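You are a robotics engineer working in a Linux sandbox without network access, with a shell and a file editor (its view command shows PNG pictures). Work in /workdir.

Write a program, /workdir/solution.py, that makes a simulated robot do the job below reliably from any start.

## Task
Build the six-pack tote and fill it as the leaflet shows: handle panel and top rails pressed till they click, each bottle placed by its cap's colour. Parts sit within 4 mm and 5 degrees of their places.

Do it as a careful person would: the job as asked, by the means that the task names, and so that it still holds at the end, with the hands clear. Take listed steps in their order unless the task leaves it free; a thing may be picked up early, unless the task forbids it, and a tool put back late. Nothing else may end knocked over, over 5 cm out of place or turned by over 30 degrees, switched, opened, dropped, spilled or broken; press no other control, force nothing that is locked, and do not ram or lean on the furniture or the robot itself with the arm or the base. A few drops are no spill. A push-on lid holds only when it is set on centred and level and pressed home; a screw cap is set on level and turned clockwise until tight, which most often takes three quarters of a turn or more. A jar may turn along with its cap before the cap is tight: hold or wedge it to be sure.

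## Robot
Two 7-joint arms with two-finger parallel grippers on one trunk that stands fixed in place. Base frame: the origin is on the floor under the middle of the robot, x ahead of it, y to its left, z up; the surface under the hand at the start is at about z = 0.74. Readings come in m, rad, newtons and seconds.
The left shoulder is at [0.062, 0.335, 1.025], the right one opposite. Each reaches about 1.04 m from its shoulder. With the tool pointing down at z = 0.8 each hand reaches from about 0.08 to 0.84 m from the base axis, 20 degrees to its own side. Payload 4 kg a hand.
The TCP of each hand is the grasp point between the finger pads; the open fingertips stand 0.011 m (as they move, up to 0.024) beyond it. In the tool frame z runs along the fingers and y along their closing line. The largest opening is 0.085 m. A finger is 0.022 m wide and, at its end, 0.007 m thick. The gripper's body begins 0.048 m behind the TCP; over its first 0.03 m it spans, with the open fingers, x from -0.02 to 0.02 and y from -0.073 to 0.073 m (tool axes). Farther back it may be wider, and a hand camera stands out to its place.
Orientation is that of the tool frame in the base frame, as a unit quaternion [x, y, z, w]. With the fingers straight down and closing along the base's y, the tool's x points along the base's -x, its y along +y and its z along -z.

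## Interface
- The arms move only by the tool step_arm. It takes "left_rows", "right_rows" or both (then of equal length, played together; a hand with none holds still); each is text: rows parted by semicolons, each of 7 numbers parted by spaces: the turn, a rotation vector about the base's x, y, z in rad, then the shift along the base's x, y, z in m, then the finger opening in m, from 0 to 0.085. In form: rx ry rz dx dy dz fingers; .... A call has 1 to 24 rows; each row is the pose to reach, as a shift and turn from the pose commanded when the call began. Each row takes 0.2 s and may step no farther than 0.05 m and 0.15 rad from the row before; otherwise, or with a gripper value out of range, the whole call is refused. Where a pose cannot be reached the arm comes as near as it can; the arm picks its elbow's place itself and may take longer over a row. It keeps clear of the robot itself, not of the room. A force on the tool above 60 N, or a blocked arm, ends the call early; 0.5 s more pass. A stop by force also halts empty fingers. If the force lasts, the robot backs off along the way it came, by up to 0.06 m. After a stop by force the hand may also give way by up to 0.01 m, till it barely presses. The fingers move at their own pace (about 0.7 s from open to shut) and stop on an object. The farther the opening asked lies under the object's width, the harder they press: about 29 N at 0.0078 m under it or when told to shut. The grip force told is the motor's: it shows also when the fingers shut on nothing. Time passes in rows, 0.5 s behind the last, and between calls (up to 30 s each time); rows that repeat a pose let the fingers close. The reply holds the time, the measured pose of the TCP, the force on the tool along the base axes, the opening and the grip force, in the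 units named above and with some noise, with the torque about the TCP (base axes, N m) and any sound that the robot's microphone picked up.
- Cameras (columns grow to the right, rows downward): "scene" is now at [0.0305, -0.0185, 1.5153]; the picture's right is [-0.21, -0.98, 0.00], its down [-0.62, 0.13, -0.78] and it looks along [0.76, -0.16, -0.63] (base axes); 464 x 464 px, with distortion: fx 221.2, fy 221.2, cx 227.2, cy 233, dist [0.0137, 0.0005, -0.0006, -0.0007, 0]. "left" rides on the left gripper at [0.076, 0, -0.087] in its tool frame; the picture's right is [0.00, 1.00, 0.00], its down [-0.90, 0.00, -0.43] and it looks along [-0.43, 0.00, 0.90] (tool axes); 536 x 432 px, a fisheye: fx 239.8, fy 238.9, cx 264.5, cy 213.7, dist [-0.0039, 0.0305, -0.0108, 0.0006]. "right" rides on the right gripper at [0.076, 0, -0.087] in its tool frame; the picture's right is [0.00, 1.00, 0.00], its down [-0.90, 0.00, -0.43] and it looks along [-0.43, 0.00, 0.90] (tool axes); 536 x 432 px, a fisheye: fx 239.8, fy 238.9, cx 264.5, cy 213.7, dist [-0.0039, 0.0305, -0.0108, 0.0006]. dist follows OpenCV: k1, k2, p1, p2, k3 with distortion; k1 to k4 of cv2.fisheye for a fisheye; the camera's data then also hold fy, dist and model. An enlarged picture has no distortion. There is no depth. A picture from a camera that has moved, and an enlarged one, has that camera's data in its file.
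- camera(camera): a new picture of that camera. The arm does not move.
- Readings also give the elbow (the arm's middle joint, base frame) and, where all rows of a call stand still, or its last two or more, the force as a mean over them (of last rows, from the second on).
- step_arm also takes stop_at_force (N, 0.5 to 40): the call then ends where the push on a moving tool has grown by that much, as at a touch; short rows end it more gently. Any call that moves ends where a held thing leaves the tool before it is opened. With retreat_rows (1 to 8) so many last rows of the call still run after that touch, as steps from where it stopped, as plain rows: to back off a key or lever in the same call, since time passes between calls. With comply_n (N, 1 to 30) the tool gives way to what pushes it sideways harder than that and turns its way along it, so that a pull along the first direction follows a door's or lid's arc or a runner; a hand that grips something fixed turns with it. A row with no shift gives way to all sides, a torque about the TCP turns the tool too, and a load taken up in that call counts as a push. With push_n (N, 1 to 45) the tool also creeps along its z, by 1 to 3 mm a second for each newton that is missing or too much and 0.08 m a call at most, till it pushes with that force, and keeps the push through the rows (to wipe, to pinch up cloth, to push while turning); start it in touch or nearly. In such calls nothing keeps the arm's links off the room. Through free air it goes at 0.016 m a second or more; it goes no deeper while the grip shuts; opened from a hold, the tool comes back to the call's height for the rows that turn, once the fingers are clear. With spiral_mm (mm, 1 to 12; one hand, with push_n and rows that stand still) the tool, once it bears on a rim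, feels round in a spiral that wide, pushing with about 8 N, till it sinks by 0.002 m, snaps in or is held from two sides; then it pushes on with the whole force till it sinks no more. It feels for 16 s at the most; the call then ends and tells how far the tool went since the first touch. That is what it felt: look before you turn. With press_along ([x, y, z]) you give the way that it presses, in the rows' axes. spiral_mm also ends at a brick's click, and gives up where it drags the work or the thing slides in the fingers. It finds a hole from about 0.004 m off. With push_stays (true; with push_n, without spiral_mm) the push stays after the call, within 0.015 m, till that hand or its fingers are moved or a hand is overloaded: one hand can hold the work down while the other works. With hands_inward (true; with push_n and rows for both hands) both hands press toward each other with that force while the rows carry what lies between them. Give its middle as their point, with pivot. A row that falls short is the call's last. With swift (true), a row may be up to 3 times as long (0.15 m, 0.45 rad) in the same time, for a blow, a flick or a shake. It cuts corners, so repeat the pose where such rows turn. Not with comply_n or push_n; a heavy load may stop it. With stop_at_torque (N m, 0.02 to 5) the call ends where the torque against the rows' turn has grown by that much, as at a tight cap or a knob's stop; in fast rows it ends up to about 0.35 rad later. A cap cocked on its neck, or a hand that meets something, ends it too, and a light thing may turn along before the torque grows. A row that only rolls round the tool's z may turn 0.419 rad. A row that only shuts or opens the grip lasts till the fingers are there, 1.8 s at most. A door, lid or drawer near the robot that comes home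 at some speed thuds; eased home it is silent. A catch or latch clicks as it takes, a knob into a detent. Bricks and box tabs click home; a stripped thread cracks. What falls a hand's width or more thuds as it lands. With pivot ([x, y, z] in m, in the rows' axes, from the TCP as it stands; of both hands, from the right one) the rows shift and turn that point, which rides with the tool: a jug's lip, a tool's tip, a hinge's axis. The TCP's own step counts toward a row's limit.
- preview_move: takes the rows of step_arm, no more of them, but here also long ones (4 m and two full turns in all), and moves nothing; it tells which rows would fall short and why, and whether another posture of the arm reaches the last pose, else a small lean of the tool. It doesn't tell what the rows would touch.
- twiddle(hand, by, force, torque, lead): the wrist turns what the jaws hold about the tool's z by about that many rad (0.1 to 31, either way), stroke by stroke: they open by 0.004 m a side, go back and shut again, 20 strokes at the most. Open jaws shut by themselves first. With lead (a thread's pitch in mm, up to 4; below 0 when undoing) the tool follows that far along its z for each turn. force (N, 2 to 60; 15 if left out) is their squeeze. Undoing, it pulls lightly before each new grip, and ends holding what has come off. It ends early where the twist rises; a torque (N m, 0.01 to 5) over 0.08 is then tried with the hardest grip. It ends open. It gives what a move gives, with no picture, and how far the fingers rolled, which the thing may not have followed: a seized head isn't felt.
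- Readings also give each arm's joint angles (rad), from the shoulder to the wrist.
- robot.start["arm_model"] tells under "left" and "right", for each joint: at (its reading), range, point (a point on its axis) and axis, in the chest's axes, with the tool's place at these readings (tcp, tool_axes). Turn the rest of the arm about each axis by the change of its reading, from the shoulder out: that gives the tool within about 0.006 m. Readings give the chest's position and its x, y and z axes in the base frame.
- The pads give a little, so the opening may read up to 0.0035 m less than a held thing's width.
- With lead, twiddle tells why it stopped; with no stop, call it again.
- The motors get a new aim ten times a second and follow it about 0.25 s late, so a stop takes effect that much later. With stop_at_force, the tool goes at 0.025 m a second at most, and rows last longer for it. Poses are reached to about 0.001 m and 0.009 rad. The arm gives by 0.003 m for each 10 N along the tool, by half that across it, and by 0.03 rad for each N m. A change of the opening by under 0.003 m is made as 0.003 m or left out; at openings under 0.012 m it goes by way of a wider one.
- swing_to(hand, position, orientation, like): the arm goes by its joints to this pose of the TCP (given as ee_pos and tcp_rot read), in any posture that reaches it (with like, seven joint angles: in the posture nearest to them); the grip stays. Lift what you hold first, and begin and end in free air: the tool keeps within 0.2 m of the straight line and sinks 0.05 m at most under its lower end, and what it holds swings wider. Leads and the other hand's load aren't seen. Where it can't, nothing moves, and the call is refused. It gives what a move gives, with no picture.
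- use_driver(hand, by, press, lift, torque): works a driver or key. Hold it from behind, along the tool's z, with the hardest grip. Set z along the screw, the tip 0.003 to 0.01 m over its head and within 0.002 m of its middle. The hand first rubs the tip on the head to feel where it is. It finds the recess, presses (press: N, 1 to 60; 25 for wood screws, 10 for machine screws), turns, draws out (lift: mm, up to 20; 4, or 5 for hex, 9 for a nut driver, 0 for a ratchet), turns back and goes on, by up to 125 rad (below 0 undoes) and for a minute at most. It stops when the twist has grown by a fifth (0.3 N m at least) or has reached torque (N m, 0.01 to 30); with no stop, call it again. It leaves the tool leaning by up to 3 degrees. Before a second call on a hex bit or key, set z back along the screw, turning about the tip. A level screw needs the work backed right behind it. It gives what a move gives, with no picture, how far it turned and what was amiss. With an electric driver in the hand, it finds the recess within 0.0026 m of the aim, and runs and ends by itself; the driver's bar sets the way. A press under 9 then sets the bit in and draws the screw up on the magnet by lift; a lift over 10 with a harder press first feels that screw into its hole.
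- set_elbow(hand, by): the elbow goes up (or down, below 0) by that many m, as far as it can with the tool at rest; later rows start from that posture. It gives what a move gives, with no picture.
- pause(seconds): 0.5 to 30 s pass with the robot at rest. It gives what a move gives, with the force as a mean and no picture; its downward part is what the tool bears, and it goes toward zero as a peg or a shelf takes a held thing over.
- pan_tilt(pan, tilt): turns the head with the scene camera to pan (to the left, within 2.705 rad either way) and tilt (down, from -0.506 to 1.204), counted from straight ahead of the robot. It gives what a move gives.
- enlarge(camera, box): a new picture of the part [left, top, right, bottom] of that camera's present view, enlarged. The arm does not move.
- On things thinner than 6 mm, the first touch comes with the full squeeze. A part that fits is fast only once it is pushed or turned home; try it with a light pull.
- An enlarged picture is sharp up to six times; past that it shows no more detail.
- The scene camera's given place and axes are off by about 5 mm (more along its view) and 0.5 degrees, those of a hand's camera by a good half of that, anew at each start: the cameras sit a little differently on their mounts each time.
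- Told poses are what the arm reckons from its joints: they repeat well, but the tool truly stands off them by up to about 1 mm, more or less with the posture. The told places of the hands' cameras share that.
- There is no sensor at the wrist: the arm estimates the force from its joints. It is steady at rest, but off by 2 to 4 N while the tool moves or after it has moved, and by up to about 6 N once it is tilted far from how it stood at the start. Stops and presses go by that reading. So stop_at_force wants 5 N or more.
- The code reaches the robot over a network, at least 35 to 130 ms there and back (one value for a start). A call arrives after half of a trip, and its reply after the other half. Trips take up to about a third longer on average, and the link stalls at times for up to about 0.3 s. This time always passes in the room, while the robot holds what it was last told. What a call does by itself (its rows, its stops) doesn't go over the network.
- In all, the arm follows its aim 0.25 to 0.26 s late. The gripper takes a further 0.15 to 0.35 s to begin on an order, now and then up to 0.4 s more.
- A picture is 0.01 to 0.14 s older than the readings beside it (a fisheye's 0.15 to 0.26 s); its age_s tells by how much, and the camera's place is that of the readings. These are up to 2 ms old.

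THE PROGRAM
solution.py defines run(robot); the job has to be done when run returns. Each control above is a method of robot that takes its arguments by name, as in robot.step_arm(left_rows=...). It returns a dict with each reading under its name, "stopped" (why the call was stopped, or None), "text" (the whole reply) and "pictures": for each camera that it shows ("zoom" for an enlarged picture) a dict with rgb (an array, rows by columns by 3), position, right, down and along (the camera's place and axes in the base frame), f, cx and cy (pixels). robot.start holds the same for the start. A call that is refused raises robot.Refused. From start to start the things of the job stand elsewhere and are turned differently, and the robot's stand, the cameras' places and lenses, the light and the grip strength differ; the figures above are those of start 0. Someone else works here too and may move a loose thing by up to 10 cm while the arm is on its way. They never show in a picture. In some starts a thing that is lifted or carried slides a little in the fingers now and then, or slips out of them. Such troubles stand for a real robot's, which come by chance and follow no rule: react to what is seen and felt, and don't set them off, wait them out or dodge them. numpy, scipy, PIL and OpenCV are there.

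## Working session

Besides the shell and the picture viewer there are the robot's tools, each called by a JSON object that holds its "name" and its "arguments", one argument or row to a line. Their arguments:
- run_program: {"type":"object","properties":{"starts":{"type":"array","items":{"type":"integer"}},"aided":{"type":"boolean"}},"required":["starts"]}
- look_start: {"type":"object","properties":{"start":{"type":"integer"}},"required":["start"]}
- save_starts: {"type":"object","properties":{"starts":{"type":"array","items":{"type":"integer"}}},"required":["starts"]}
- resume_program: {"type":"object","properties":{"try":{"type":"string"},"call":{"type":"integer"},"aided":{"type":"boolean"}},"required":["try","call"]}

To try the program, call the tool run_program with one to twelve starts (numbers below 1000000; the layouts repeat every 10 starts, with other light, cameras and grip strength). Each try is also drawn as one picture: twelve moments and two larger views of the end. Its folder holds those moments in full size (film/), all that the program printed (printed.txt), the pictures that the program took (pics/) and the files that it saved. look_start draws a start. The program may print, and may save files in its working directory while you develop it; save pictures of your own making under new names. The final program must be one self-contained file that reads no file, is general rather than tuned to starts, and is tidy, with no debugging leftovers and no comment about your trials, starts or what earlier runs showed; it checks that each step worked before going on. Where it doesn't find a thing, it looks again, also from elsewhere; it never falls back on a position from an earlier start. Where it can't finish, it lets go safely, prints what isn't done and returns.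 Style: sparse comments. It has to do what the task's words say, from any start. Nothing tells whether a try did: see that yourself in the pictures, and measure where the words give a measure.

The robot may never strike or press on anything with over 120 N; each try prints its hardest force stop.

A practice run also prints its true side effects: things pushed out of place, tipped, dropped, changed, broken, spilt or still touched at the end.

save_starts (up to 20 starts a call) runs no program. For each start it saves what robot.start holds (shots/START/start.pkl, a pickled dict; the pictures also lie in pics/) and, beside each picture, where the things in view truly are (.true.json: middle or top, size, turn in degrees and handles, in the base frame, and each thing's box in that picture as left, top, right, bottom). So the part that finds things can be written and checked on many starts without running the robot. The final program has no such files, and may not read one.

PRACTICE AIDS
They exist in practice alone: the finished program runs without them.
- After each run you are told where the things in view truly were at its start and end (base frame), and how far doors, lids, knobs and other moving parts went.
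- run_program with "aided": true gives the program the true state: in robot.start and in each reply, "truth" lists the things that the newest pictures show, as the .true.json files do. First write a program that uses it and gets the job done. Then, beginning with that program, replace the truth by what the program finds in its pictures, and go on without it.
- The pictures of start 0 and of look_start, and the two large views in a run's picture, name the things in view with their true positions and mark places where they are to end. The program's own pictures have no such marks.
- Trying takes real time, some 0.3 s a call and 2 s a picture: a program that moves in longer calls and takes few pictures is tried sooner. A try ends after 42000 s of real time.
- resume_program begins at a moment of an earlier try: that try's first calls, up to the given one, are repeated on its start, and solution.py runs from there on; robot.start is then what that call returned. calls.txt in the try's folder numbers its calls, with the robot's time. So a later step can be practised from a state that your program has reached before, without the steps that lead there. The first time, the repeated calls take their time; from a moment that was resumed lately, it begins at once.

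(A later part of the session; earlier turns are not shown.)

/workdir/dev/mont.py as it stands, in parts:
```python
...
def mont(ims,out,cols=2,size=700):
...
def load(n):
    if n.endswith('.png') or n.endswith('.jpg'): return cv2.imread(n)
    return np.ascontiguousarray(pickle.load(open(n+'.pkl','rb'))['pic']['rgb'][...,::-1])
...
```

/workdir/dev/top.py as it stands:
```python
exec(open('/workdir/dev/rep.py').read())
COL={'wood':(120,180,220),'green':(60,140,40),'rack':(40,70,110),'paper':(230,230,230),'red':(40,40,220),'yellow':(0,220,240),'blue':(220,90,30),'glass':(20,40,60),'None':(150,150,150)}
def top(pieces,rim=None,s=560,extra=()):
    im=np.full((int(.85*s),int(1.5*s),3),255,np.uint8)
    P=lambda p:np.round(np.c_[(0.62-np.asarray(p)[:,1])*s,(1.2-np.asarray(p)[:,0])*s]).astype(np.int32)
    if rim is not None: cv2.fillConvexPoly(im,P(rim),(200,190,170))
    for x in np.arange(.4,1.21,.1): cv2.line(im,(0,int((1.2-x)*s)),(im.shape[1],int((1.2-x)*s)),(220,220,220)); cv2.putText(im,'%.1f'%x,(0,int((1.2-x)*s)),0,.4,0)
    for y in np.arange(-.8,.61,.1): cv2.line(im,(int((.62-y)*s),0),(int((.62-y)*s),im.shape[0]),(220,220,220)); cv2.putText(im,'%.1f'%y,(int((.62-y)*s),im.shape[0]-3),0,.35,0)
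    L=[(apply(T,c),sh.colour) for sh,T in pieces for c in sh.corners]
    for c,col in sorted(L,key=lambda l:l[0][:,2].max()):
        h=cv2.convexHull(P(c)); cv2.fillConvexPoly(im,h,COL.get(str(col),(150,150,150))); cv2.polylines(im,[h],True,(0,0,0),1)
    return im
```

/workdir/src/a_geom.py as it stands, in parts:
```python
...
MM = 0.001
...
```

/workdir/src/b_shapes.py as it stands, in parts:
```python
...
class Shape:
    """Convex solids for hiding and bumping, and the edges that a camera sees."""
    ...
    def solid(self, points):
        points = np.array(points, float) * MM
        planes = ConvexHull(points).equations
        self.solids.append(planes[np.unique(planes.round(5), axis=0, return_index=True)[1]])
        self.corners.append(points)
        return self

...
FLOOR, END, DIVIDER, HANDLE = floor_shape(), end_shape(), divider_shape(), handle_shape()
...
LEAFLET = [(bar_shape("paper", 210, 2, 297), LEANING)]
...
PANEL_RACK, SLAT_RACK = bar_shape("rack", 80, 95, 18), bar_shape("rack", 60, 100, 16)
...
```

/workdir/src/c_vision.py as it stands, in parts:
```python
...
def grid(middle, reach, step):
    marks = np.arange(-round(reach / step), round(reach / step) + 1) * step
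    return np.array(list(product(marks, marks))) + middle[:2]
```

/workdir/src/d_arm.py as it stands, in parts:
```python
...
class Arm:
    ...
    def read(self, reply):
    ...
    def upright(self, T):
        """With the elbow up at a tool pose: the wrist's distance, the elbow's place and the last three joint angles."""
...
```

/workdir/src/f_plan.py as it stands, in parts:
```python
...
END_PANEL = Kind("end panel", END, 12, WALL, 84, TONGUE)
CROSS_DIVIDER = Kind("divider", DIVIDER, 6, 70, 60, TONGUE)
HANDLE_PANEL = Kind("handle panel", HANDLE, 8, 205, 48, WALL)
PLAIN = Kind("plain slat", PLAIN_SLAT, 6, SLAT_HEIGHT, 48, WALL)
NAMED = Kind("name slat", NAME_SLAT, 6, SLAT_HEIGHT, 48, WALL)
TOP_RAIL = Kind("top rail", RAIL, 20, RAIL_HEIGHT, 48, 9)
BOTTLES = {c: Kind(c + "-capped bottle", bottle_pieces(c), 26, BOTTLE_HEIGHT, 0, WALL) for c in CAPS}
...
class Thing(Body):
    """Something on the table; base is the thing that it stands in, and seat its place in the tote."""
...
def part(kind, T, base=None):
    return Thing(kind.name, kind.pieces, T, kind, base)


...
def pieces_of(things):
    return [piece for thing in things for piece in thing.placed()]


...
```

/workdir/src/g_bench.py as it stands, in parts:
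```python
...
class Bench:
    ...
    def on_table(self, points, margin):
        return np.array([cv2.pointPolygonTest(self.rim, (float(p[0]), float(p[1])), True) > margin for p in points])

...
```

{"name": "run_program", "arguments": {
  "starts": [0,1,2,3,4,5,6,7,8,9]
}}

```text
start 0: the program ran to its end; ended at 87 s after 51 calls; force stops 0; side effects: none; picture: runs/011_start0/film.png
truly, at the start (base frame, m): tote floor middle [0.705, -0.185, 0.748], turned -93.0 degrees; end panel middle [0.626, 0.095, 0.806], turned -79.0 degrees; cross divider middle [0.641, 0.02, 0.787], turned 11.0 degrees; end panel middle [0.618, 0.132, 0.806], turned -79.0 degrees; cross divider middle [0.633, 0.058, 0.787], turned 11.0 degrees; plain slat middle [0.75, -0.377, 0.762], turned 5.0 degrees; plain slat middle [0.753, -0.411, 0.762], turned 5.0 degrees; name slat middle [0.756, -0.445, 0.762], turned 5.0 degrees; name slat middle [0.759, -0.479, 0.762], turned 5.0 degrees; plain slat middle [0.762, -0.513, 0.762], turned 5.0 degrees; plain slat middle [0.765, -0.546, 0.762], turned 5.0 degrees; yellow-capped bottle middle [0.605, 0.323, 0.853], turned -169.0 degrees; red-capped bottle middle [0.695, 0.334, 0.853], turned -82.0 degrees; blue-capped bottle middle [0.883, 0.148, 0.853], turned 87.0 degrees; yellow-capped bottle middle [0.715, -0.685, 0.853], turned -84.0 degrees; red-capped bottle middle [0.829, -0.679, 0.853], turned 117.0 degrees
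truly, at the end (base frame, m): tote floor middle [0.705, -0.185, 0.748], turned -93.0 degrees; end panel middle [0.626, 0.095, 0.806], turned -79.0 degrees; cross divider middle [0.641, 0.02, 0.787], turned 11.0 degrees; end panel middle [0.618, 0.132, 0.806], turned -79.0 degrees; cross divider middle [0.633, 0.058, 0.787], turned 11.0 degrees; plain slat middle [0.75, -0.377, 0.762], turned 5.0 degrees; plain slat middle [0.753, -0.411, 0.762], turned 5.0 degrees; name slat middle [0.756, -0.445, 0.762], turned 5.0 degrees; name slat middle [0.759, -0.479, 0.762], turned 5.0 degrees; plain slat middle [0.762, -0.513, 0.762], turned 5.0 degrees; plain slat middle [0.765, -0.546, 0.762], turned 5.0 degrees; yellow-capped bottle middle [0.605, 0.323, 0.853], turned -169.0 degrees; red-capped bottle middle [0.695, 0.334, 0.853], turned -82.0 degrees; blue-capped bottle middle [0.883, 0.148, 0.853], turned 87.0 degrees; yellow-capped bottle middle [0.715, -0.685, 0.853], turned -84.0 degrees; red-capped bottle middle [0.829, -0.679, 0.853], turned 117.0 degrees

start 1: the program ran to its end; ended at 94 s after 57 calls; force stops 0; side effects: none; picture: runs/011_start1/film.png
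truly, at the start (base frame, m): tote floor middle [0.719, -0.164, 0.748], turned -85.0 degrees; end panel middle [0.69, 0.112, 0.806], turned -78.0 degrees; cross divider middle [0.705, 0.038, 0.787], turned 12.0 degrees; end panel middle [0.682, 0.149, 0.806], turned -78.0 degrees; cross divider middle [0.697, 0.075, 0.787], turned 12.0 degrees; plain slat middle [0.622, -0.354, 0.762], turned 20.0 degrees; plain slat middle [0.634, -0.386, 0.762], turned 20.0 degrees; name slat middle [0.646, -0.418, 0.762], turned 20.0 degrees; name slat middle [0.657, -0.45, 0.762], turned 20.0 degrees; plain slat middle [0.669, -0.482, 0.762], turned 20.0 degrees; plain slat middle [0.681, -0.514, 0.762], turned 20.0 degrees; yellow-capped bottle middle [0.569, 0.32, 0.853], turned -101.0 degrees; red-capped bottle middle [0.689, 0.312, 0.853], turned -66.0 degrees; blue-capped bottle middle [0.895, 0.358, 0.853], turned 170.0 degrees; yellow-capped bottle middle [0.664, -0.604, 0.853], turned 84.0 degrees; red-capped bottle middle [0.862, -0.667, 0.853], turned 110.0 degrees
truly, at the end (base frame, m): tote floor middle [0.719, -0.164, 0.748], turned -85.0 degrees; end panel middle [0.69, 0.112, 0.806], turned -78.0 degrees; cross divider middle [0.705, 0.038, 0.787], turned 12.0 degrees; end panel middle [0.682, 0.149, 0.806], turned -78.0 degrees; cross divider middle [0.697, 0.075, 0.787], turned 12.0 degrees; plain slat middle [0.622, -0.354, 0.762], turned 20.0 degrees; plain slat middle [0.634, -0.386, 0.762], turned 20.0 degrees; name slat middle [0.646, -0.418, 0.762], turned 20.0 degrees; name slat middle [0.657, -0.45, 0.762], turned 20.0 degrees; plain slat middle [0.669, -0.482, 0.762], turned 20.0 degrees; plain slat middle [0.681, -0.514, 0.762], turned 20.0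 degrees; yellow-capped bottle middle [0.569, 0.32, 0.853], turned -101.0 degrees; red-capped bottle middle [0.689, 0.312, 0.853], turned -66.0 degrees; blue-capped bottle middle [0.895, 0.358, 0.853], turned 170.0 degrees; yellow-capped bottle middle [0.664, -0.604, 0.853], turned 84.0 degrees; red-capped bottle middle [0.862, -0.667, 0.853], turned 110.0 degrees

start 2: the program ran to its end; ended at 88 s after 47 calls; force stops 0; side effects: none; picture: runs/011_start2/film.png
truly, at the start (base frame, m): tote floor middle [0.709, -0.131, 0.748], turned -96.0 degrees; end panel middle [0.661, 0.135, 0.806], turned -91.0 degrees; cross divider middle [0.659, 0.059, 0.787], turned -1.0 degrees; end panel middle [0.662, 0.173, 0.806], turned -91.0 degrees; cross divider middle [0.66, 0.097, 0.787], turned -1.0 degrees; plain slat middle [0.664, -0.353, 0.762], turned 27.0 degrees; plain slat middle [0.679, -0.384, 0.762], turned 27.0 degrees; name slat middle [0.694, -0.414, 0.762], turned 27.0 degrees; name slat middle [0.71, -0.444, 0.762], turned 27.0 degrees; plain slat middle [0.725, -0.475, 0.762], turned 27.0 degrees; plain slat middle [0.74, -0.505, 0.762], turned 27.0 degrees; yellow-capped bottle middle [0.6, 0.298, 0.853], turned -28.0 degrees; red-capped bottle middle [0.761, 0.382, 0.853], turned -63.0 degrees; blue-capped bottle middle [0.921, 0.286, 0.853], turned -67.0 degrees; yellow-capped bottle middle [0.74, -0.607, 0.853], turned 91.0 degrees; red-capped bottle middle [0.942, -0.589, 0.853], turned 135.0 degrees
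truly, at the end (base frame, m): tote floor middle [0.709, -0.131, 0.748], turned -96.0 degrees; end panel middle [0.661, 0.135, 0.806], turned -91.0 degrees; cross divider middle [0.659, 0.059, 0.787], turned -1.0 degrees; end panel middle [0.662, 0.173, 0.806], turned -91.0 degrees; cross divider middle [0.66, 0.097, 0.787], turned -1.0 degrees; plain slat middle [0.664, -0.353, 0.762], turned 27.0 degrees; plain slat middle [0.679, -0.384, 0.762], turned 27.0 degrees; name slat middle [0.694, -0.414, 0.762], turned 27.0 degrees; name slat middle [0.71, -0.444, 0.762], turned 27.0 degrees; plain slat middle [0.725, -0.475, 0.762], turned 27.0 degrees; plain slat middle [0.74, -0.505, 0.762], turned 27.0 degrees; yellow-capped bottle middle [0.6, 0.298, 0.853], turned -28.0 degrees; red-capped bottle middle [0.761, 0.382, 0.853], turned -63.0 degrees; blue-capped bottle middle [0.921, 0.286, 0.853], turned -67.0 degrees; yellow-capped bottle middle [0.74, -0.607, 0.853], turned 91.0 degrees; red-capped bottle middle [0.942, -0.589, 0.853], turned 135.0 degrees

start 3: the program ran to its end; ended at 91 s after 46 calls; force stops 0; side effects: none; picture: runs/011_start3/film.png
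truly, at the start (base frame, m): tote floor middle [0.72, -0.15, 0.748], turned -90.0 degrees; end panel middle [0.656, 0.132, 0.806], turned -102.0 degrees; cross divider middle [0.641, 0.058, 0.787], turned -12.0 degrees; end panel middle [0.664, 0.17, 0.806], turned -102.0 degrees; cross divider middle [0.648, 0.095, 0.787], turned -12.0 degrees; plain slat middle [0.736, -0.332, 0.762], turned 17.0 degrees; plain slat middle [0.747, -0.365, 0.762], turned 17.0 degrees; name slat middle [0.757, -0.397, 0.762], turned 17.0 degrees; name slat middle [0.767, -0.429, 0.762], turned 17.0 degrees; plain slat middle [0.777, -0.462, 0.762], turned 17.0 degrees; plain slat middle [0.787, -0.494, 0.762], turned 17.0 degrees; yellow-capped bottle middle [0.615, 0.392, 0.853], turned -91.0 degrees; red-capped bottle middle [0.695, 0.297, 0.853], turned -102.0 degrees; blue-capped bottle middle [0.864, 0.395, 0.853], turned 6.0 degrees; yellow-capped bottle middle [0.663, -0.592, 0.853], turned 15.0 degrees; red-capped bottle middle [0.862, -0.641, 0.853], turned -166.0 degrees
truly, at the end (base frame, m): tote floor middle [0.72, -0.15, 0.748], turned -90.0 degrees; end panel middle [0.656, 0.132, 0.806], turned -102.0 degrees; cross divider middle [0.641, 0.058, 0.787], turned -12.0 degrees; end panel middle [0.664, 0.17, 0.806], turned -102.0 degrees; cross divider middle [0.648, 0.095, 0.787], turned -12.0 degrees; plain slat middle [0.736, -0.332, 0.762], turned 17.0 degrees; plain slat middle [0.747, -0.365, 0.762], turned 17.0 degrees; name slat middle [0.757, -0.397, 0.762], turned 17.0 degrees; name slat middle [0.767, -0.429, 0.762], turned 17.0 degrees; plain slat middle [0.777, -0.462, 0.762], turned 17.0 degrees; plain slat middle [0.787, -0.494, 0.762], turned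 17.0 degrees; yellow-capped bottle middle [0.615, 0.392, 0.853], turned -91.0 degrees; red-capped bottle middle [0.695, 0.297, 0.853], turned -102.0 degrees; blue-capped bottle middle [0.864, 0.395, 0.853], turned 6.0 degrees; yellow-capped bottle middle [0.663, -0.592, 0.853], turned 15.0 degrees; red-capped bottle middle [0.862, -0.641, 0.853], turned -166.0 degrees

start 4: the program ran to its end; ended at 84 s after 49 calls; force stops 0; side effects: none; picture: runs/011_start4/film.png
truly, at the start (base frame, m): tote floor middle [0.74, -0.194, 0.748], turned -94.0 degrees; end panel middle [0.619, 0.063, 0.806], turned -92.0 degrees; cross divider middle [0.617, -0.013, 0.787], turned -2.0 degrees; end panel middle [0.62, 0.101, 0.806], turned -92.0 degrees; cross divider middle [0.618, 0.025, 0.787], turned -2.0 degrees; plain slat middle [0.692, -0.356, 0.762], turned 2.0 degrees; plain slat middle [0.693, -0.39, 0.762], turned 2.0 degrees; name slat middle [0.694, -0.424, 0.762], turned 2.0 degrees; name slat middle [0.695, -0.458, 0.762], turned 2.0 degrees; plain slat middle [0.696, -0.492, 0.762], turned 2.0 degrees; plain slat middle [0.697, -0.526, 0.762], turned 2.0 degrees; yellow-capped bottle middle [0.595, 0.276, 0.853], turned -117.0 degrees; red-capped bottle middle [0.689, 0.307, 0.853], turned -100.0 degrees; blue-capped bottle middle [0.804, 0.237, 0.853], turned 63.0 degrees; yellow-capped bottle middle [0.621, -0.591, 0.853], turned -89.0 degrees; red-capped bottle middle [0.904, -0.666, 0.853], turned 40.0 degrees
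truly, at the end (base frame, m): tote floor middle [0.74, -0.194, 0.748], turned -94.0 degrees; end panel middle [0.619, 0.063, 0.806], turned -92.0 degrees; cross divider middle [0.617, -0.013, 0.787], turned -2.0 degrees; end panel middle [0.62, 0.101, 0.806], turned -92.0 degrees; cross divider middle [0.618, 0.025, 0.787], turned -2.0 degrees; plain slat middle [0.692, -0.356, 0.762], turned 2.0 degrees; plain slat middle [0.693, -0.39, 0.762], turned 2.0 degrees; name slat middle [0.694, -0.424, 0.762], turned 2.0 degrees; name slat middle [0.695, -0.458, 0.762], turned 2.0 degrees; plain slat middle [0.696, -0.492, 0.762], turned 2.0 degrees; plain slat middle [0.697, -0.526, 0.762], turned 2.0 degrees; yellow-capped bottle middle [0.595, 0.276, 0.853], turned -117.0 degrees; red-capped bottle middle [0.689, 0.307, 0.853], turned -100.0 degrees; blue-capped bottle middle [0.804, 0.237, 0.853], turned 63.0 degrees; yellow-capped bottle middle [0.621, -0.591, 0.853], turned -89.0 degrees; red-capped bottle middle [0.904, -0.666, 0.853], turned 40.0 degrees

start 5: the program ran to its end; ended at 84 s after 50 calls; force stops 0; side effects: none; picture: runs/011_start5/film.png
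truly, at the start (base frame, m): tote floor middle [0.712, -0.169, 0.748], turned -91.0 degrees; end panel middle [0.714, 0.121, 0.806], turned -87.0 degrees; cross divider middle [0.718, 0.045, 0.787], turned 3.0 degrees; end panel middle [0.711, 0.159, 0.806], turned -87.0 degrees; cross divider middle [0.716, 0.083, 0.787], turned 3.0 degrees; plain slat middle [0.668, -0.366, 0.762], turned 16.0 degrees; plain slat middle [0.677, -0.399, 0.762], turned 16.0 degrees; name slat middle [0.686, -0.432, 0.762], turned 16.0 degrees; name slat middle [0.696, -0.465, 0.762], turned 16.0 degrees; plain slat middle [0.705, -0.497, 0.762], turned 16.0 degrees; plain slat middle [0.714, -0.53, 0.762], turned 16.0 degrees; yellow-capped bottle middle [0.568, 0.308, 0.853], turned 148.0 degrees; red-capped bottle middle [0.751, 0.313, 0.853], turned 154.0 degrees; blue-capped bottle middle [0.901, 0.304, 0.853], turned -15.0 degrees; yellow-capped bottle middle [0.708, -0.638, 0.853], turned -70.0 degrees; red-capped bottle middle [0.891, -0.6, 0.853], turned -133.0 degrees
truly, at the end (base frame, m): tote floor middle [0.712, -0.169, 0.748], turned -91.0 degrees; end panel middle [0.714, 0.121, 0.806], turned -87.0 degrees; cross divider middle [0.718, 0.045, 0.787], turned 3.0 degrees; end panel middle [0.711, 0.159, 0.806], turned -87.0 degrees; cross divider middle [0.716, 0.083, 0.787], turned 3.0 degrees; plain slat middle [0.668, -0.366, 0.762], turned 16.0 degrees; plain slat middle [0.677, -0.399, 0.762], turned 16.0 degrees; name slat middle [0.686, -0.432, 0.762], turned 16.0 degrees; name slat middle [0.696, -0.465, 0.762], turned 16.0 degrees; plain slat middle [0.705, -0.497, 0.762], turned 16.0 degrees; plain slat middle [0.714, -0.53, 0.762], turned 16.0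 degrees; yellow-capped bottle middle [0.568, 0.308, 0.853], turned 148.0 degrees; red-capped bottle middle [0.751, 0.313, 0.853], turned 154.0 degrees; blue-capped bottle middle [0.901, 0.304, 0.853], turned -15.0 degrees; yellow-capped bottle middle [0.708, -0.638, 0.853], turned -70.0 degrees; red-capped bottle middle [0.891, -0.6, 0.853], turned -133.0 degrees

start 6: the program ran to its end; ended at 86 s after 51 calls; force stops 0; side effects: none; picture: runs/011_start6/film.png
truly, at the start (base frame, m): tote floor middle [0.733, -0.151, 0.748], turned -90.0 degrees; end panel middle [0.72, 0.088, 0.806], turned -93.0 degrees; cross divider middle [0.716, 0.012, 0.787], turned -3.0 degrees; end panel middle [0.722, 0.126, 0.806], turned -93.0 degrees; cross divider middle [0.718, 0.05, 0.787], turned -3.0 degrees; plain slat middle [0.723, -0.31, 0.762], turned 1.0 degrees; plain slat middle [0.723, -0.344, 0.762], turned 1.0 degrees; name slat middle [0.724, -0.378, 0.762], turned 1.0 degrees; name slat middle [0.724, -0.412, 0.762], turned 1.0 degrees; plain slat middle [0.725, -0.446, 0.762], turned 1.0 degrees; plain slat middle [0.725, -0.48, 0.762], turned 1.0 degrees; yellow-capped bottle middle [0.602, 0.361, 0.853], turned -152.0 degrees; red-capped bottle middle [0.713, 0.269, 0.853], turned 153.0 degrees; blue-capped bottle middle [0.949, 0.232, 0.853], turned -177.0 degrees; yellow-capped bottle middle [0.685, -0.607, 0.853], turned -58.0 degrees; red-capped bottle middle [0.89, -0.555, 0.853], turned 22.0 degrees
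truly, at the end (base frame, m): tote floor middle [0.733, -0.151, 0.748], turned -90.0 degrees; end panel middle [0.72, 0.088, 0.806], turned -93.0 degrees; cross divider middle [0.716, 0.012, 0.787], turned -3.0 degrees; end panel middle [0.722, 0.126, 0.806], turned -93.0 degrees; cross divider middle [0.718, 0.05, 0.787], turned -3.0 degrees; plain slat middle [0.723, -0.31, 0.762], turned 1.0 degrees; plain slat middle [0.723, -0.344, 0.762], turned 1.0 degrees; name slat middle [0.724, -0.378, 0.762], turned 1.0 degrees; name slat middle [0.724, -0.412, 0.762], turned 1.0 degrees; plain slat middle [0.725, -0.446, 0.762], turned 1.0 degrees; plain slat middle [0.725, -0.48, 0.762], turned 1.0 degrees; yellow-capped bottle middle [0.602, 0.361, 0.853], turned -152.0 degrees; red-capped bottle middle [0.713, 0.269, 0.853], turned 153.0 degrees; blue-capped bottle middle [0.949, 0.232, 0.853], turned -177.0 degrees; yellow-capped bottle middle [0.685, -0.607, 0.853], turned -58.0 degrees; red-capped bottle middle [0.89, -0.555, 0.853], turned 22.0 degrees

start 7: the program ran to its end; ended at 83 s after 49 calls; force stops 0; side effects: none; picture: runs/011_start7/film.png
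truly, at the start (base frame, m): tote floor middle [0.747, -0.148, 0.748], turned -95.0 degrees; end panel middle [0.674, 0.111, 0.806], turned -75.0 degrees; cross divider middle [0.693, 0.037, 0.787], turned 15.0 degrees; end panel middle [0.664, 0.148, 0.806], turned -75.0 degrees; cross divider middle [0.683, 0.074, 0.787], turned 15.0 degrees; plain slat middle [0.794, -0.349, 0.762], turned -21.0 degrees; plain slat middle [0.782, -0.381, 0.762], turned -21.0 degrees; name slat middle [0.77, -0.413, 0.762], turned -21.0 degrees; name slat middle [0.758, -0.445, 0.762], turned -21.0 degrees; plain slat middle [0.746, -0.477, 0.762], turned -21.0 degrees; plain slat middle [0.733, -0.508, 0.762], turned -21.0 degrees; yellow-capped bottle middle [0.614, 0.316, 0.853], turned 98.0 degrees; red-capped bottle middle [0.7, 0.289, 0.853], turned -102.0 degrees; blue-capped bottle middle [0.909, 0.249, 0.853], turned -120.0 degrees; yellow-capped bottle middle [0.708, -0.612, 0.853], turned -80.0 degrees; red-capped bottle middle [0.938, -0.55, 0.853], turned -44.0 degrees
truly, at the end (base frame, m): tote floor middle [0.747, -0.148, 0.748], turned -95.0 degrees; end panel middle [0.674, 0.111, 0.806], turned -75.0 degrees; cross divider middle [0.693, 0.037, 0.787], turned 15.0 degrees; end panel middle [0.664, 0.148, 0.806], turned -75.0 degrees; cross divider middle [0.683, 0.074, 0.787], turned 15.0 degrees; plain slat middle [0.794, -0.349, 0.762], turned -21.0 degrees; plain slat middle [0.782, -0.381, 0.762], turned -21.0 degrees; name slat middle [0.77, -0.413, 0.762], turned -21.0 degrees; name slat middle [0.758, -0.445, 0.762], turned -21.0 degrees; plain slat middle [0.746, -0.477, 0.762], turned -21.0 degrees; plain slat middle [0.733, -0.508, 0.762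], turned -21.0 degrees; yellow-capped bottle middle [0.614, 0.316, 0.853], turned 98.0 degrees; red-capped bottle middle [0.7, 0.289, 0.853], turned -102.0 degrees; blue-capped bottle middle [0.909, 0.249, 0.853], turned -120.0 degrees; yellow-capped bottle middle [0.708, -0.612, 0.853], turned -80.0 degrees; red-capped bottle middle [0.938, -0.55, 0.853], turned -44.0 degrees

start 8: the program ran to its end; ended at 87 s after 45 calls; force stops 0; side effects: none; picture: runs/011_start8/film.png
truly, at the start (base frame, m): tote floor middle [0.732, -0.17, 0.748], turned -89.0 degrees; end panel middle [0.675, 0.103, 0.806], turned -102.0 degrees; cross divider middle [0.659, 0.028, 0.787], turned -12.0 degrees; end panel middle [0.683, 0.14, 0.806], turned -102.0 degrees; cross divider middle [0.667, 0.066, 0.787], turned -12.0 degrees; plain slat middle [0.655, -0.351, 0.762], turned -5.0 degrees; plain slat middle [0.652, -0.385, 0.762], turned -5.0 degrees; name slat middle [0.649, -0.419, 0.762], turned -5.0 degrees; name slat middle [0.646, -0.453, 0.762], turned -5.0 degrees; plain slat middle [0.643, -0.486, 0.762], turned -5.0 degrees; plain slat middle [0.641, -0.52, 0.762], turned -5.0 degrees; yellow-capped bottle middle [0.568, 0.401, 0.853], turned -113.0 degrees; red-capped bottle middle [0.628, 0.301, 0.853], turned -9.0 degrees; blue-capped bottle middle [0.844, 0.285, 0.853], turned 76.0 degrees; yellow-capped bottle middle [0.707, -0.618, 0.853], turned -85.0 degrees; red-capped bottle middle [0.851, -0.599, 0.853], turned -65.0 degrees
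truly, at the end (base frame, m): tote floor middle [0.732, -0.17, 0.748], turned -89.0 degrees; end panel middle [0.675, 0.103, 0.806], turned -102.0 degrees; cross divider middle [0.659, 0.028, 0.787], turned -12.0 degrees; end panel middle [0.683, 0.14, 0.806], turned -102.0 degrees; cross divider middle [0.667, 0.066, 0.787], turned -12.0 degrees; plain slat middle [0.655, -0.351, 0.762], turned -5.0 degrees; plain slat middle [0.652, -0.385, 0.762], turned -5.0 degrees; name slat middle [0.649, -0.419, 0.762], turned -5.0 degrees; name slat middle [0.646, -0.453, 0.762], turned -5.0 degrees; plain slat middle [0.643, -0.486, 0.762], turned -5.0 degrees; plain slat middle [0.641, -0.52, 0.762], turned -5.0 degrees; yellow-capped bottle middle [0.568, 0.401, 0.853], turned -113.0 degrees; red-capped bottle middle [0.628, 0.301, 0.853], turned -9.0 degrees; blue-capped bottle middle [0.844, 0.285, 0.853], turned 76.0 degrees; yellow-capped bottle middle [0.707, -0.618, 0.853], turned -85.0 degrees; red-capped bottle middle [0.851, -0.599, 0.853], turned -65.0 degrees

start 9: the program ran to its end; ended at 85 s after 46 calls; force stops 0; side effects: none; picture: runs/011_start9/film.png
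truly, at the start (base frame, m): tote floor middle [0.696, -0.142, 0.748], turned 89.0 degrees; end panel middle [0.675, 0.142, 0.806], turned -93.0 degrees; cross divider middle [0.671, 0.066, 0.787], turned -3.0 degrees; end panel middle [0.677, 0.179, 0.806], turned -93.0 degrees; cross divider middle [0.673, 0.104, 0.787], turned -3.0 degrees; plain slat middle [0.676, -0.328, 0.762], turned 4.0 degrees; plain slat middle [0.679, -0.362, 0.762], turned 4.0 degrees; name slat middle [0.681, -0.396, 0.762], turned 4.0 degrees; name slat middle [0.684, -0.43, 0.762], turned 4.0 degrees; plain slat middle [0.687, -0.464, 0.762], turned 4.0 degrees; plain slat middle [0.689, -0.498, 0.762], turned 4.0 degrees; yellow-capped bottle middle [0.591, 0.328, 0.853], turned -100.0 degrees; red-capped bottle middle [0.717, 0.331, 0.853], turned -103.0 degrees; blue-capped bottle middle [0.909, 0.335, 0.853], turned -165.0 degrees; yellow-capped bottle middle [0.697, -0.641, 0.853], turned 49.0 degrees; red-capped bottle middle [0.9, -0.706, 0.853], turned 59.0 degrees
truly, at the end (base frame, m): tote floor middle [0.696, -0.142, 0.748], turned 89.0 degrees; end panel middle [0.675, 0.142, 0.806], turned -93.0 degrees; cross divider middle [0.671, 0.066, 0.787], turned -3.0 degrees; end panel middle [0.677, 0.179, 0.806], turned -93.0 degrees; cross divider middle [0.673, 0.104, 0.787], turned -3.0 degrees; plain slat middle [0.676, -0.328, 0.762], turned 4.0 degrees; plain slat middle [0.679, -0.362, 0.762], turned 4.0 degrees; name slat middle [0.681, -0.396, 0.762], turned 4.0 degrees; name slat middle [0.684, -0.43, 0.762], turned 4.0 degrees; plain slat middle [0.687, -0.464, 0.762], turned 4.0 degrees; plain slat middle [0.689, -0.498, 0.762], turned 4.0 degrees;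 yellow-capped bottle middle [0.591, 0.328, 0.853], turned -100.0 degrees; red-capped bottle middle [0.717, 0.331, 0.853], turned -103.0 degrees; blue-capped bottle middle [0.909, 0.335, 0.853], turned -165.0 degrees; yellow-capped bottle middle [0.697, -0.641, 0.853], turned 49.0 degrees; red-capped bottle middle [0.9, -0.706, 0.853], turned 59.0 degrees
```

```bash
cd /workdir; cat runs/011_start4/notes.txt | cut -c1-190 | head -70; grep -h "unsure\|Trouble\|STOP\|TEXT" runs/011*/notes.txt | cut -c1-200 | sort -k3 | uniq -f2 | head -20; cat >> dev/top.py <<'E'
class Stub:
    def __init__(self,start): self.start=start
def world(folder,cls=None):
    w=pickle.load(open(folder+'/world.pkl','rb')); st=pickle.load(open(folder+'/log.pkl','rb'))['start']
    b=(cls or Bench)(Stub(st)); b.rim,b.height=w['rim'],w['height']
    b.table=Shape().solid([(*c/MM,z) for c in b.rim for z in (-40,0)])
    kinds={k.name:k for k in [END_PANEL,CROSS_DIVIDER,HANDLE_PANEL,PLAIN,NAMED,TOP_RAIL,*BOTTLES.values()]}
    shapes={'floor':FLOOR,'leaflet':LEAFLET,'panel rack':PANEL_RACK,'slat rack':SLAT_RACK}
    b.things=[part(kinds[n],T) if n in kinds else Thing(n,shapes[n],T) for n,T,_ in w['things']]
    for t,(_,_,i) in zip(b.things,w['things']): t.base=None if i is None else b.things[i]
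    b.floor,b.leaflet=b.things[:2]
    g=grid(np.array([.8,0]),.96,.012); g=np.c_[g,np.full(len(g),b.height)]; b.top=g[b.on_table(g,.01)]
    for a in b.arms.values(): a.T=a.aim=a.rest; a.elbow=a.upright(a.T)[1]
    return b
E
python3 - <<'E'
exec(open('/workdir/dev/top.py').read())
ims=[]
for i in range(10):
    b=world(f'runs/011_start{i}'); im=top(pieces_of(b.things),b.rim,420); cv2.putText(im,str(i),(30,30),0,1,0); ims.append(im)
mont(ims,'/tmp/a.png',3,630)
E
```

```text
   8   25 found floor 0.97 [732.0 -190.0 756.0|0.00 0.00 -6.00]
   8   25 found leaflet 0.64 [985.0 -63.0 740.0|0.00 0.00 2.10]
   8   25 found panel rack 0.86 [618.0 65.0 740.0|0.00 0.00 -2.10]
   8   25 found slat rack 0.73 [683.0 -433.0 740.0|0.00 0.00 -177.90]
   8   25 found yellow-capped bottle 0.73 [612.0 -586.0 740.0|0.00 0.00 0.00]
   8   25 found red-capped bottle 0.73 [890.0 -660.0 740.0|0.00 0.00 0.00]
   8   25 found blue-capped bottle 0.63 [806.0 236.0 740.0|0.00 0.00 0.00]
   8   25 found yellow-capped bottle 0.70 [598.0 276.0 740.0|0.00 0.00 0.00]
   8   25 found red-capped bottle 0.47 [690.0 310.0 740.0|0.00 0.00 0.00]
   8   25 found blue-capped bottle 0.57 [628.0 -710.0 740.0|0.00 0.00 0.00]
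   8   25 found top rail 0.78 [566.0 -206.0 740.0|0.00 0.00 67.20]
   8   25 found top rail 0.70 [899.0 -209.0 740.0|0.00 0.00 62.70]
   9   25 sight scene 1.00 243 [737.2 -193.3 745.4|0.35 0.32 -4.87]
  10   36 went left 3 [436.5 205.0 1002.5|-179.92 -32.48 17.40] [ 0.05  0.09 -0.66  2.12  0.78  0.79 -1.52]
  11   39 went left 3 [633.0 -190.0 855.0|180.00 -45.00 0.00] [ 0.76  1.1  -0.51  1.07  1.42  1.02 -1.74]
  12   40 TEXT left hand out of reach, approached as far as the arm can: row 1
  12   40 elbow left [ 0.88  1.05 -0.21  1.08  1.17  0.87 -1.69] [ 0.03  0.02 -0.  ] (np.float64(0.3210629192796174), np.float64(0.342425756042064))
  13   41 went left 3 [633.0 -190.0 855.0|180.00 -45.00 0.00] [ 0.88  1.05 -0.21  1.08  1.17  0.87 -1.69]
  14   41 sight left 1.00 220 [742.6 -190.9 749.6|0.23 0.15 -4.24]
  15   45 went left 1 [665.8 -84.4 910.1|180.00 -25.00 -95.00] [ 0.19  1.28 -1.34  0.6   0.88  1.4   0.9 ]
  16   48 TEXT left hand out of reach, approached as far as the arm can: row 1
  16   48 elbow left [ 0.34  1.09 -0.34  0.62 -0.11  1.29  1.2 ] [ 0.02  0.03 -0.01] (np.float64(0.40878909245547373), np.float64(0.21603503883285563))
  17   48 sight left 1.00 200 [743.8 -194.0 750.0|0.21 -0.10 -4.41]
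  18   52 went left 1 [627.6 -115.7 923.4|180.00 -10.00 -20.00] [ 0.73  1.01  0.15  0.62 -0.07  1.35 -0.31]
  19   52 sight left 1.00 222 [739.6 -191.0 750.4|0.17 0.11 -4.48]
  20   56 went left 3 [433.8 242.2 1036.7|180.00 -15.00 7.50] [ 0.67  0.03  0.36  1.9   0.12  0.97 -0.5 ]
  21   58 went left 3 [400.0 600.0 1150.0|180.00 -20.00 35.00] [ 0.19  0.02  0.91  1.57 -0.06  1.21  0.12]
  22   60 went left 3 [400.0 600.0 1150.0|180.00 -20.00 35.00] [ 0.18  0.02  0.91  1.57 -0.05  1.21  0.12]
  23   64 went right 1 [656.2 -126.4 855.0|180.00 -45.00 -40.00] [ 0.82  0.89  0.26  1.47  0.83  0.81 -1.97]
  24   64 sight right 1.00 223 [739.7 -195.4 753.0|-0.10 0.03 -4.44]
  25   66 went right 3 [656.2 -126.4 975.0|180.00 -45.00 -40.00] [ 0.8   0.71  0.22  1.37  0.75  1.01 -1.74]
  26   70 went right 3 [728.3 -260.6 975.0|-180.00 -25.00 95.00] [-0.24  1.21 -1.24  0.38  0.69  1.76  1.44]
  27   73 TEXT right hand out of reach, approached as far as the arm can: row 1
  27   73 elbow right [-0.12  1.08 -0.18  0.4  -0.28  1.72  1.66] [ 0.   -0.02 -0.01] (np.float64(0.2969316532873989), np.float64(0.21278707013006898))
  28   74 went right 3 [728.3 -260.6 910.1|-180.00 -25.00 95.00] [-0.14  1.09 -0.18  0.6  -0.27  1.53  1.73]
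  29   74 sight right 1.00 221 [742.6 -193.4 752.4|0.10 -0.31 -4.58]
  30   78 went right 1 [704.3 -200.1 923.4|180.00 -10.00 20.00] [ 0.31  0.81  0.28  1.07 -0.27  1.12  0.31]
  31   78 sight right 1.00 226 [739.6 -194.8 752.0|-0.14 -0.15 -4.91]
  32   82 went right 1 [400.0 -600.0 1150.0|180.00 -20.00 -35.00] [-0.04  0.02  0.68  1.57 -0.06  1.21  0.12]
  32   82 calibrated [740.4 -193.4 755.8|0.00 0.00 -4.42] [ 0.64 -2.43 -5.1   0.36 -0.09 -0.49] [-1.41 -0.33 -3.43 -0.03 -0.04 -0.17] [ 1.69  0.21 -6.06  0.02  0.21 -0.02]
  49   82 leaflet ['yellow', 'red', 'blue', 'yellow', 'red', 'blue'] [0.98 0.94 0.7  0.99 0.96 0.73]
  49   82 floor [740.3 -193.5 755.8|-0.00 -0.01 -4.48]
  49   82 leaflet [1001.7 -61.8 740.2|-0.04 -0.04 1.40]
  49   82 panel rack [619.4 63.8 739.7|0.00 -0.03 -1.74]
  49   82 divider [617.1 -12.2 757.7|0.00 -0.03 -1.74]
  49   82 divider [618.2 25.8 757.7|0.00 -0.03 -1.74]
  49   82 end panel [619.4 63.8 757.7|0.00 -0.03 -1.74]
  49   82 end panel [620.6 101.8 757.7|0.00 -0.03 -1.74]
  49   82 handle panel [621.7 139.7 757.7|0.00 -0.03 -1.74]
  49   82 slat rack [694.5 -441.4 739.4|0.06 -0.08 -178.59]
  49   82 plain slat [692.4 -356.4 745.3|0.06 -0.08 -178.59]
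  49   82 plain slat [693.2 -390.4 745.3|0.06 -0.08 -178.59]
  49   82 name slat [694.1 -424.4 745.4|0.06 -0.08 -178.59]
  49   82 name slat [694.9 -458.4 745.4|0.06 -0.08 -178.59]
  49   82 plain slat [695.7 -492.4 745.4|0.06 -0.08 -178.59]
  49   82 plain slat [696.6 -526.4 745.5|0.06 -0.08 -178.59]
  49   82 yellow-capped bottle [621.9 -592.1 740.1|0.00 0.04 0.40]
  49   82 red-capped bottle [895.8 -660.7 739.8|-0.02 0.01 0.40]
  49   82 blue-capped bottle [807.1 237.6 740.0|0.01 0.04 0.40]
  49   82 yellow-capped bottle [597.7 277.8 740.0|0.00 0.05 0.40]
  49   82 red-capped bottle [692.4 308.9 739.9|-0.02 0.01 0.40]
  49   82 blue-capped bottle [644.4 -722.0 739.7|0.01 -0.04 0.40]
  49   82 top rail [573.4 -209.4 739.8|0.01 -0.00 67.09]
  49   82 top rail [912.5 -210.5 739.9|0.01 -0.00 63.38]
  11   39 TEXT left hand out of reach, approached as far as the arm can: row 1
  24   73 TEXT right hand out of reach, approached as far as the arm can: row 1
  43   83 unsure blue-capped bottle
  36   89 unsure leaflet
```

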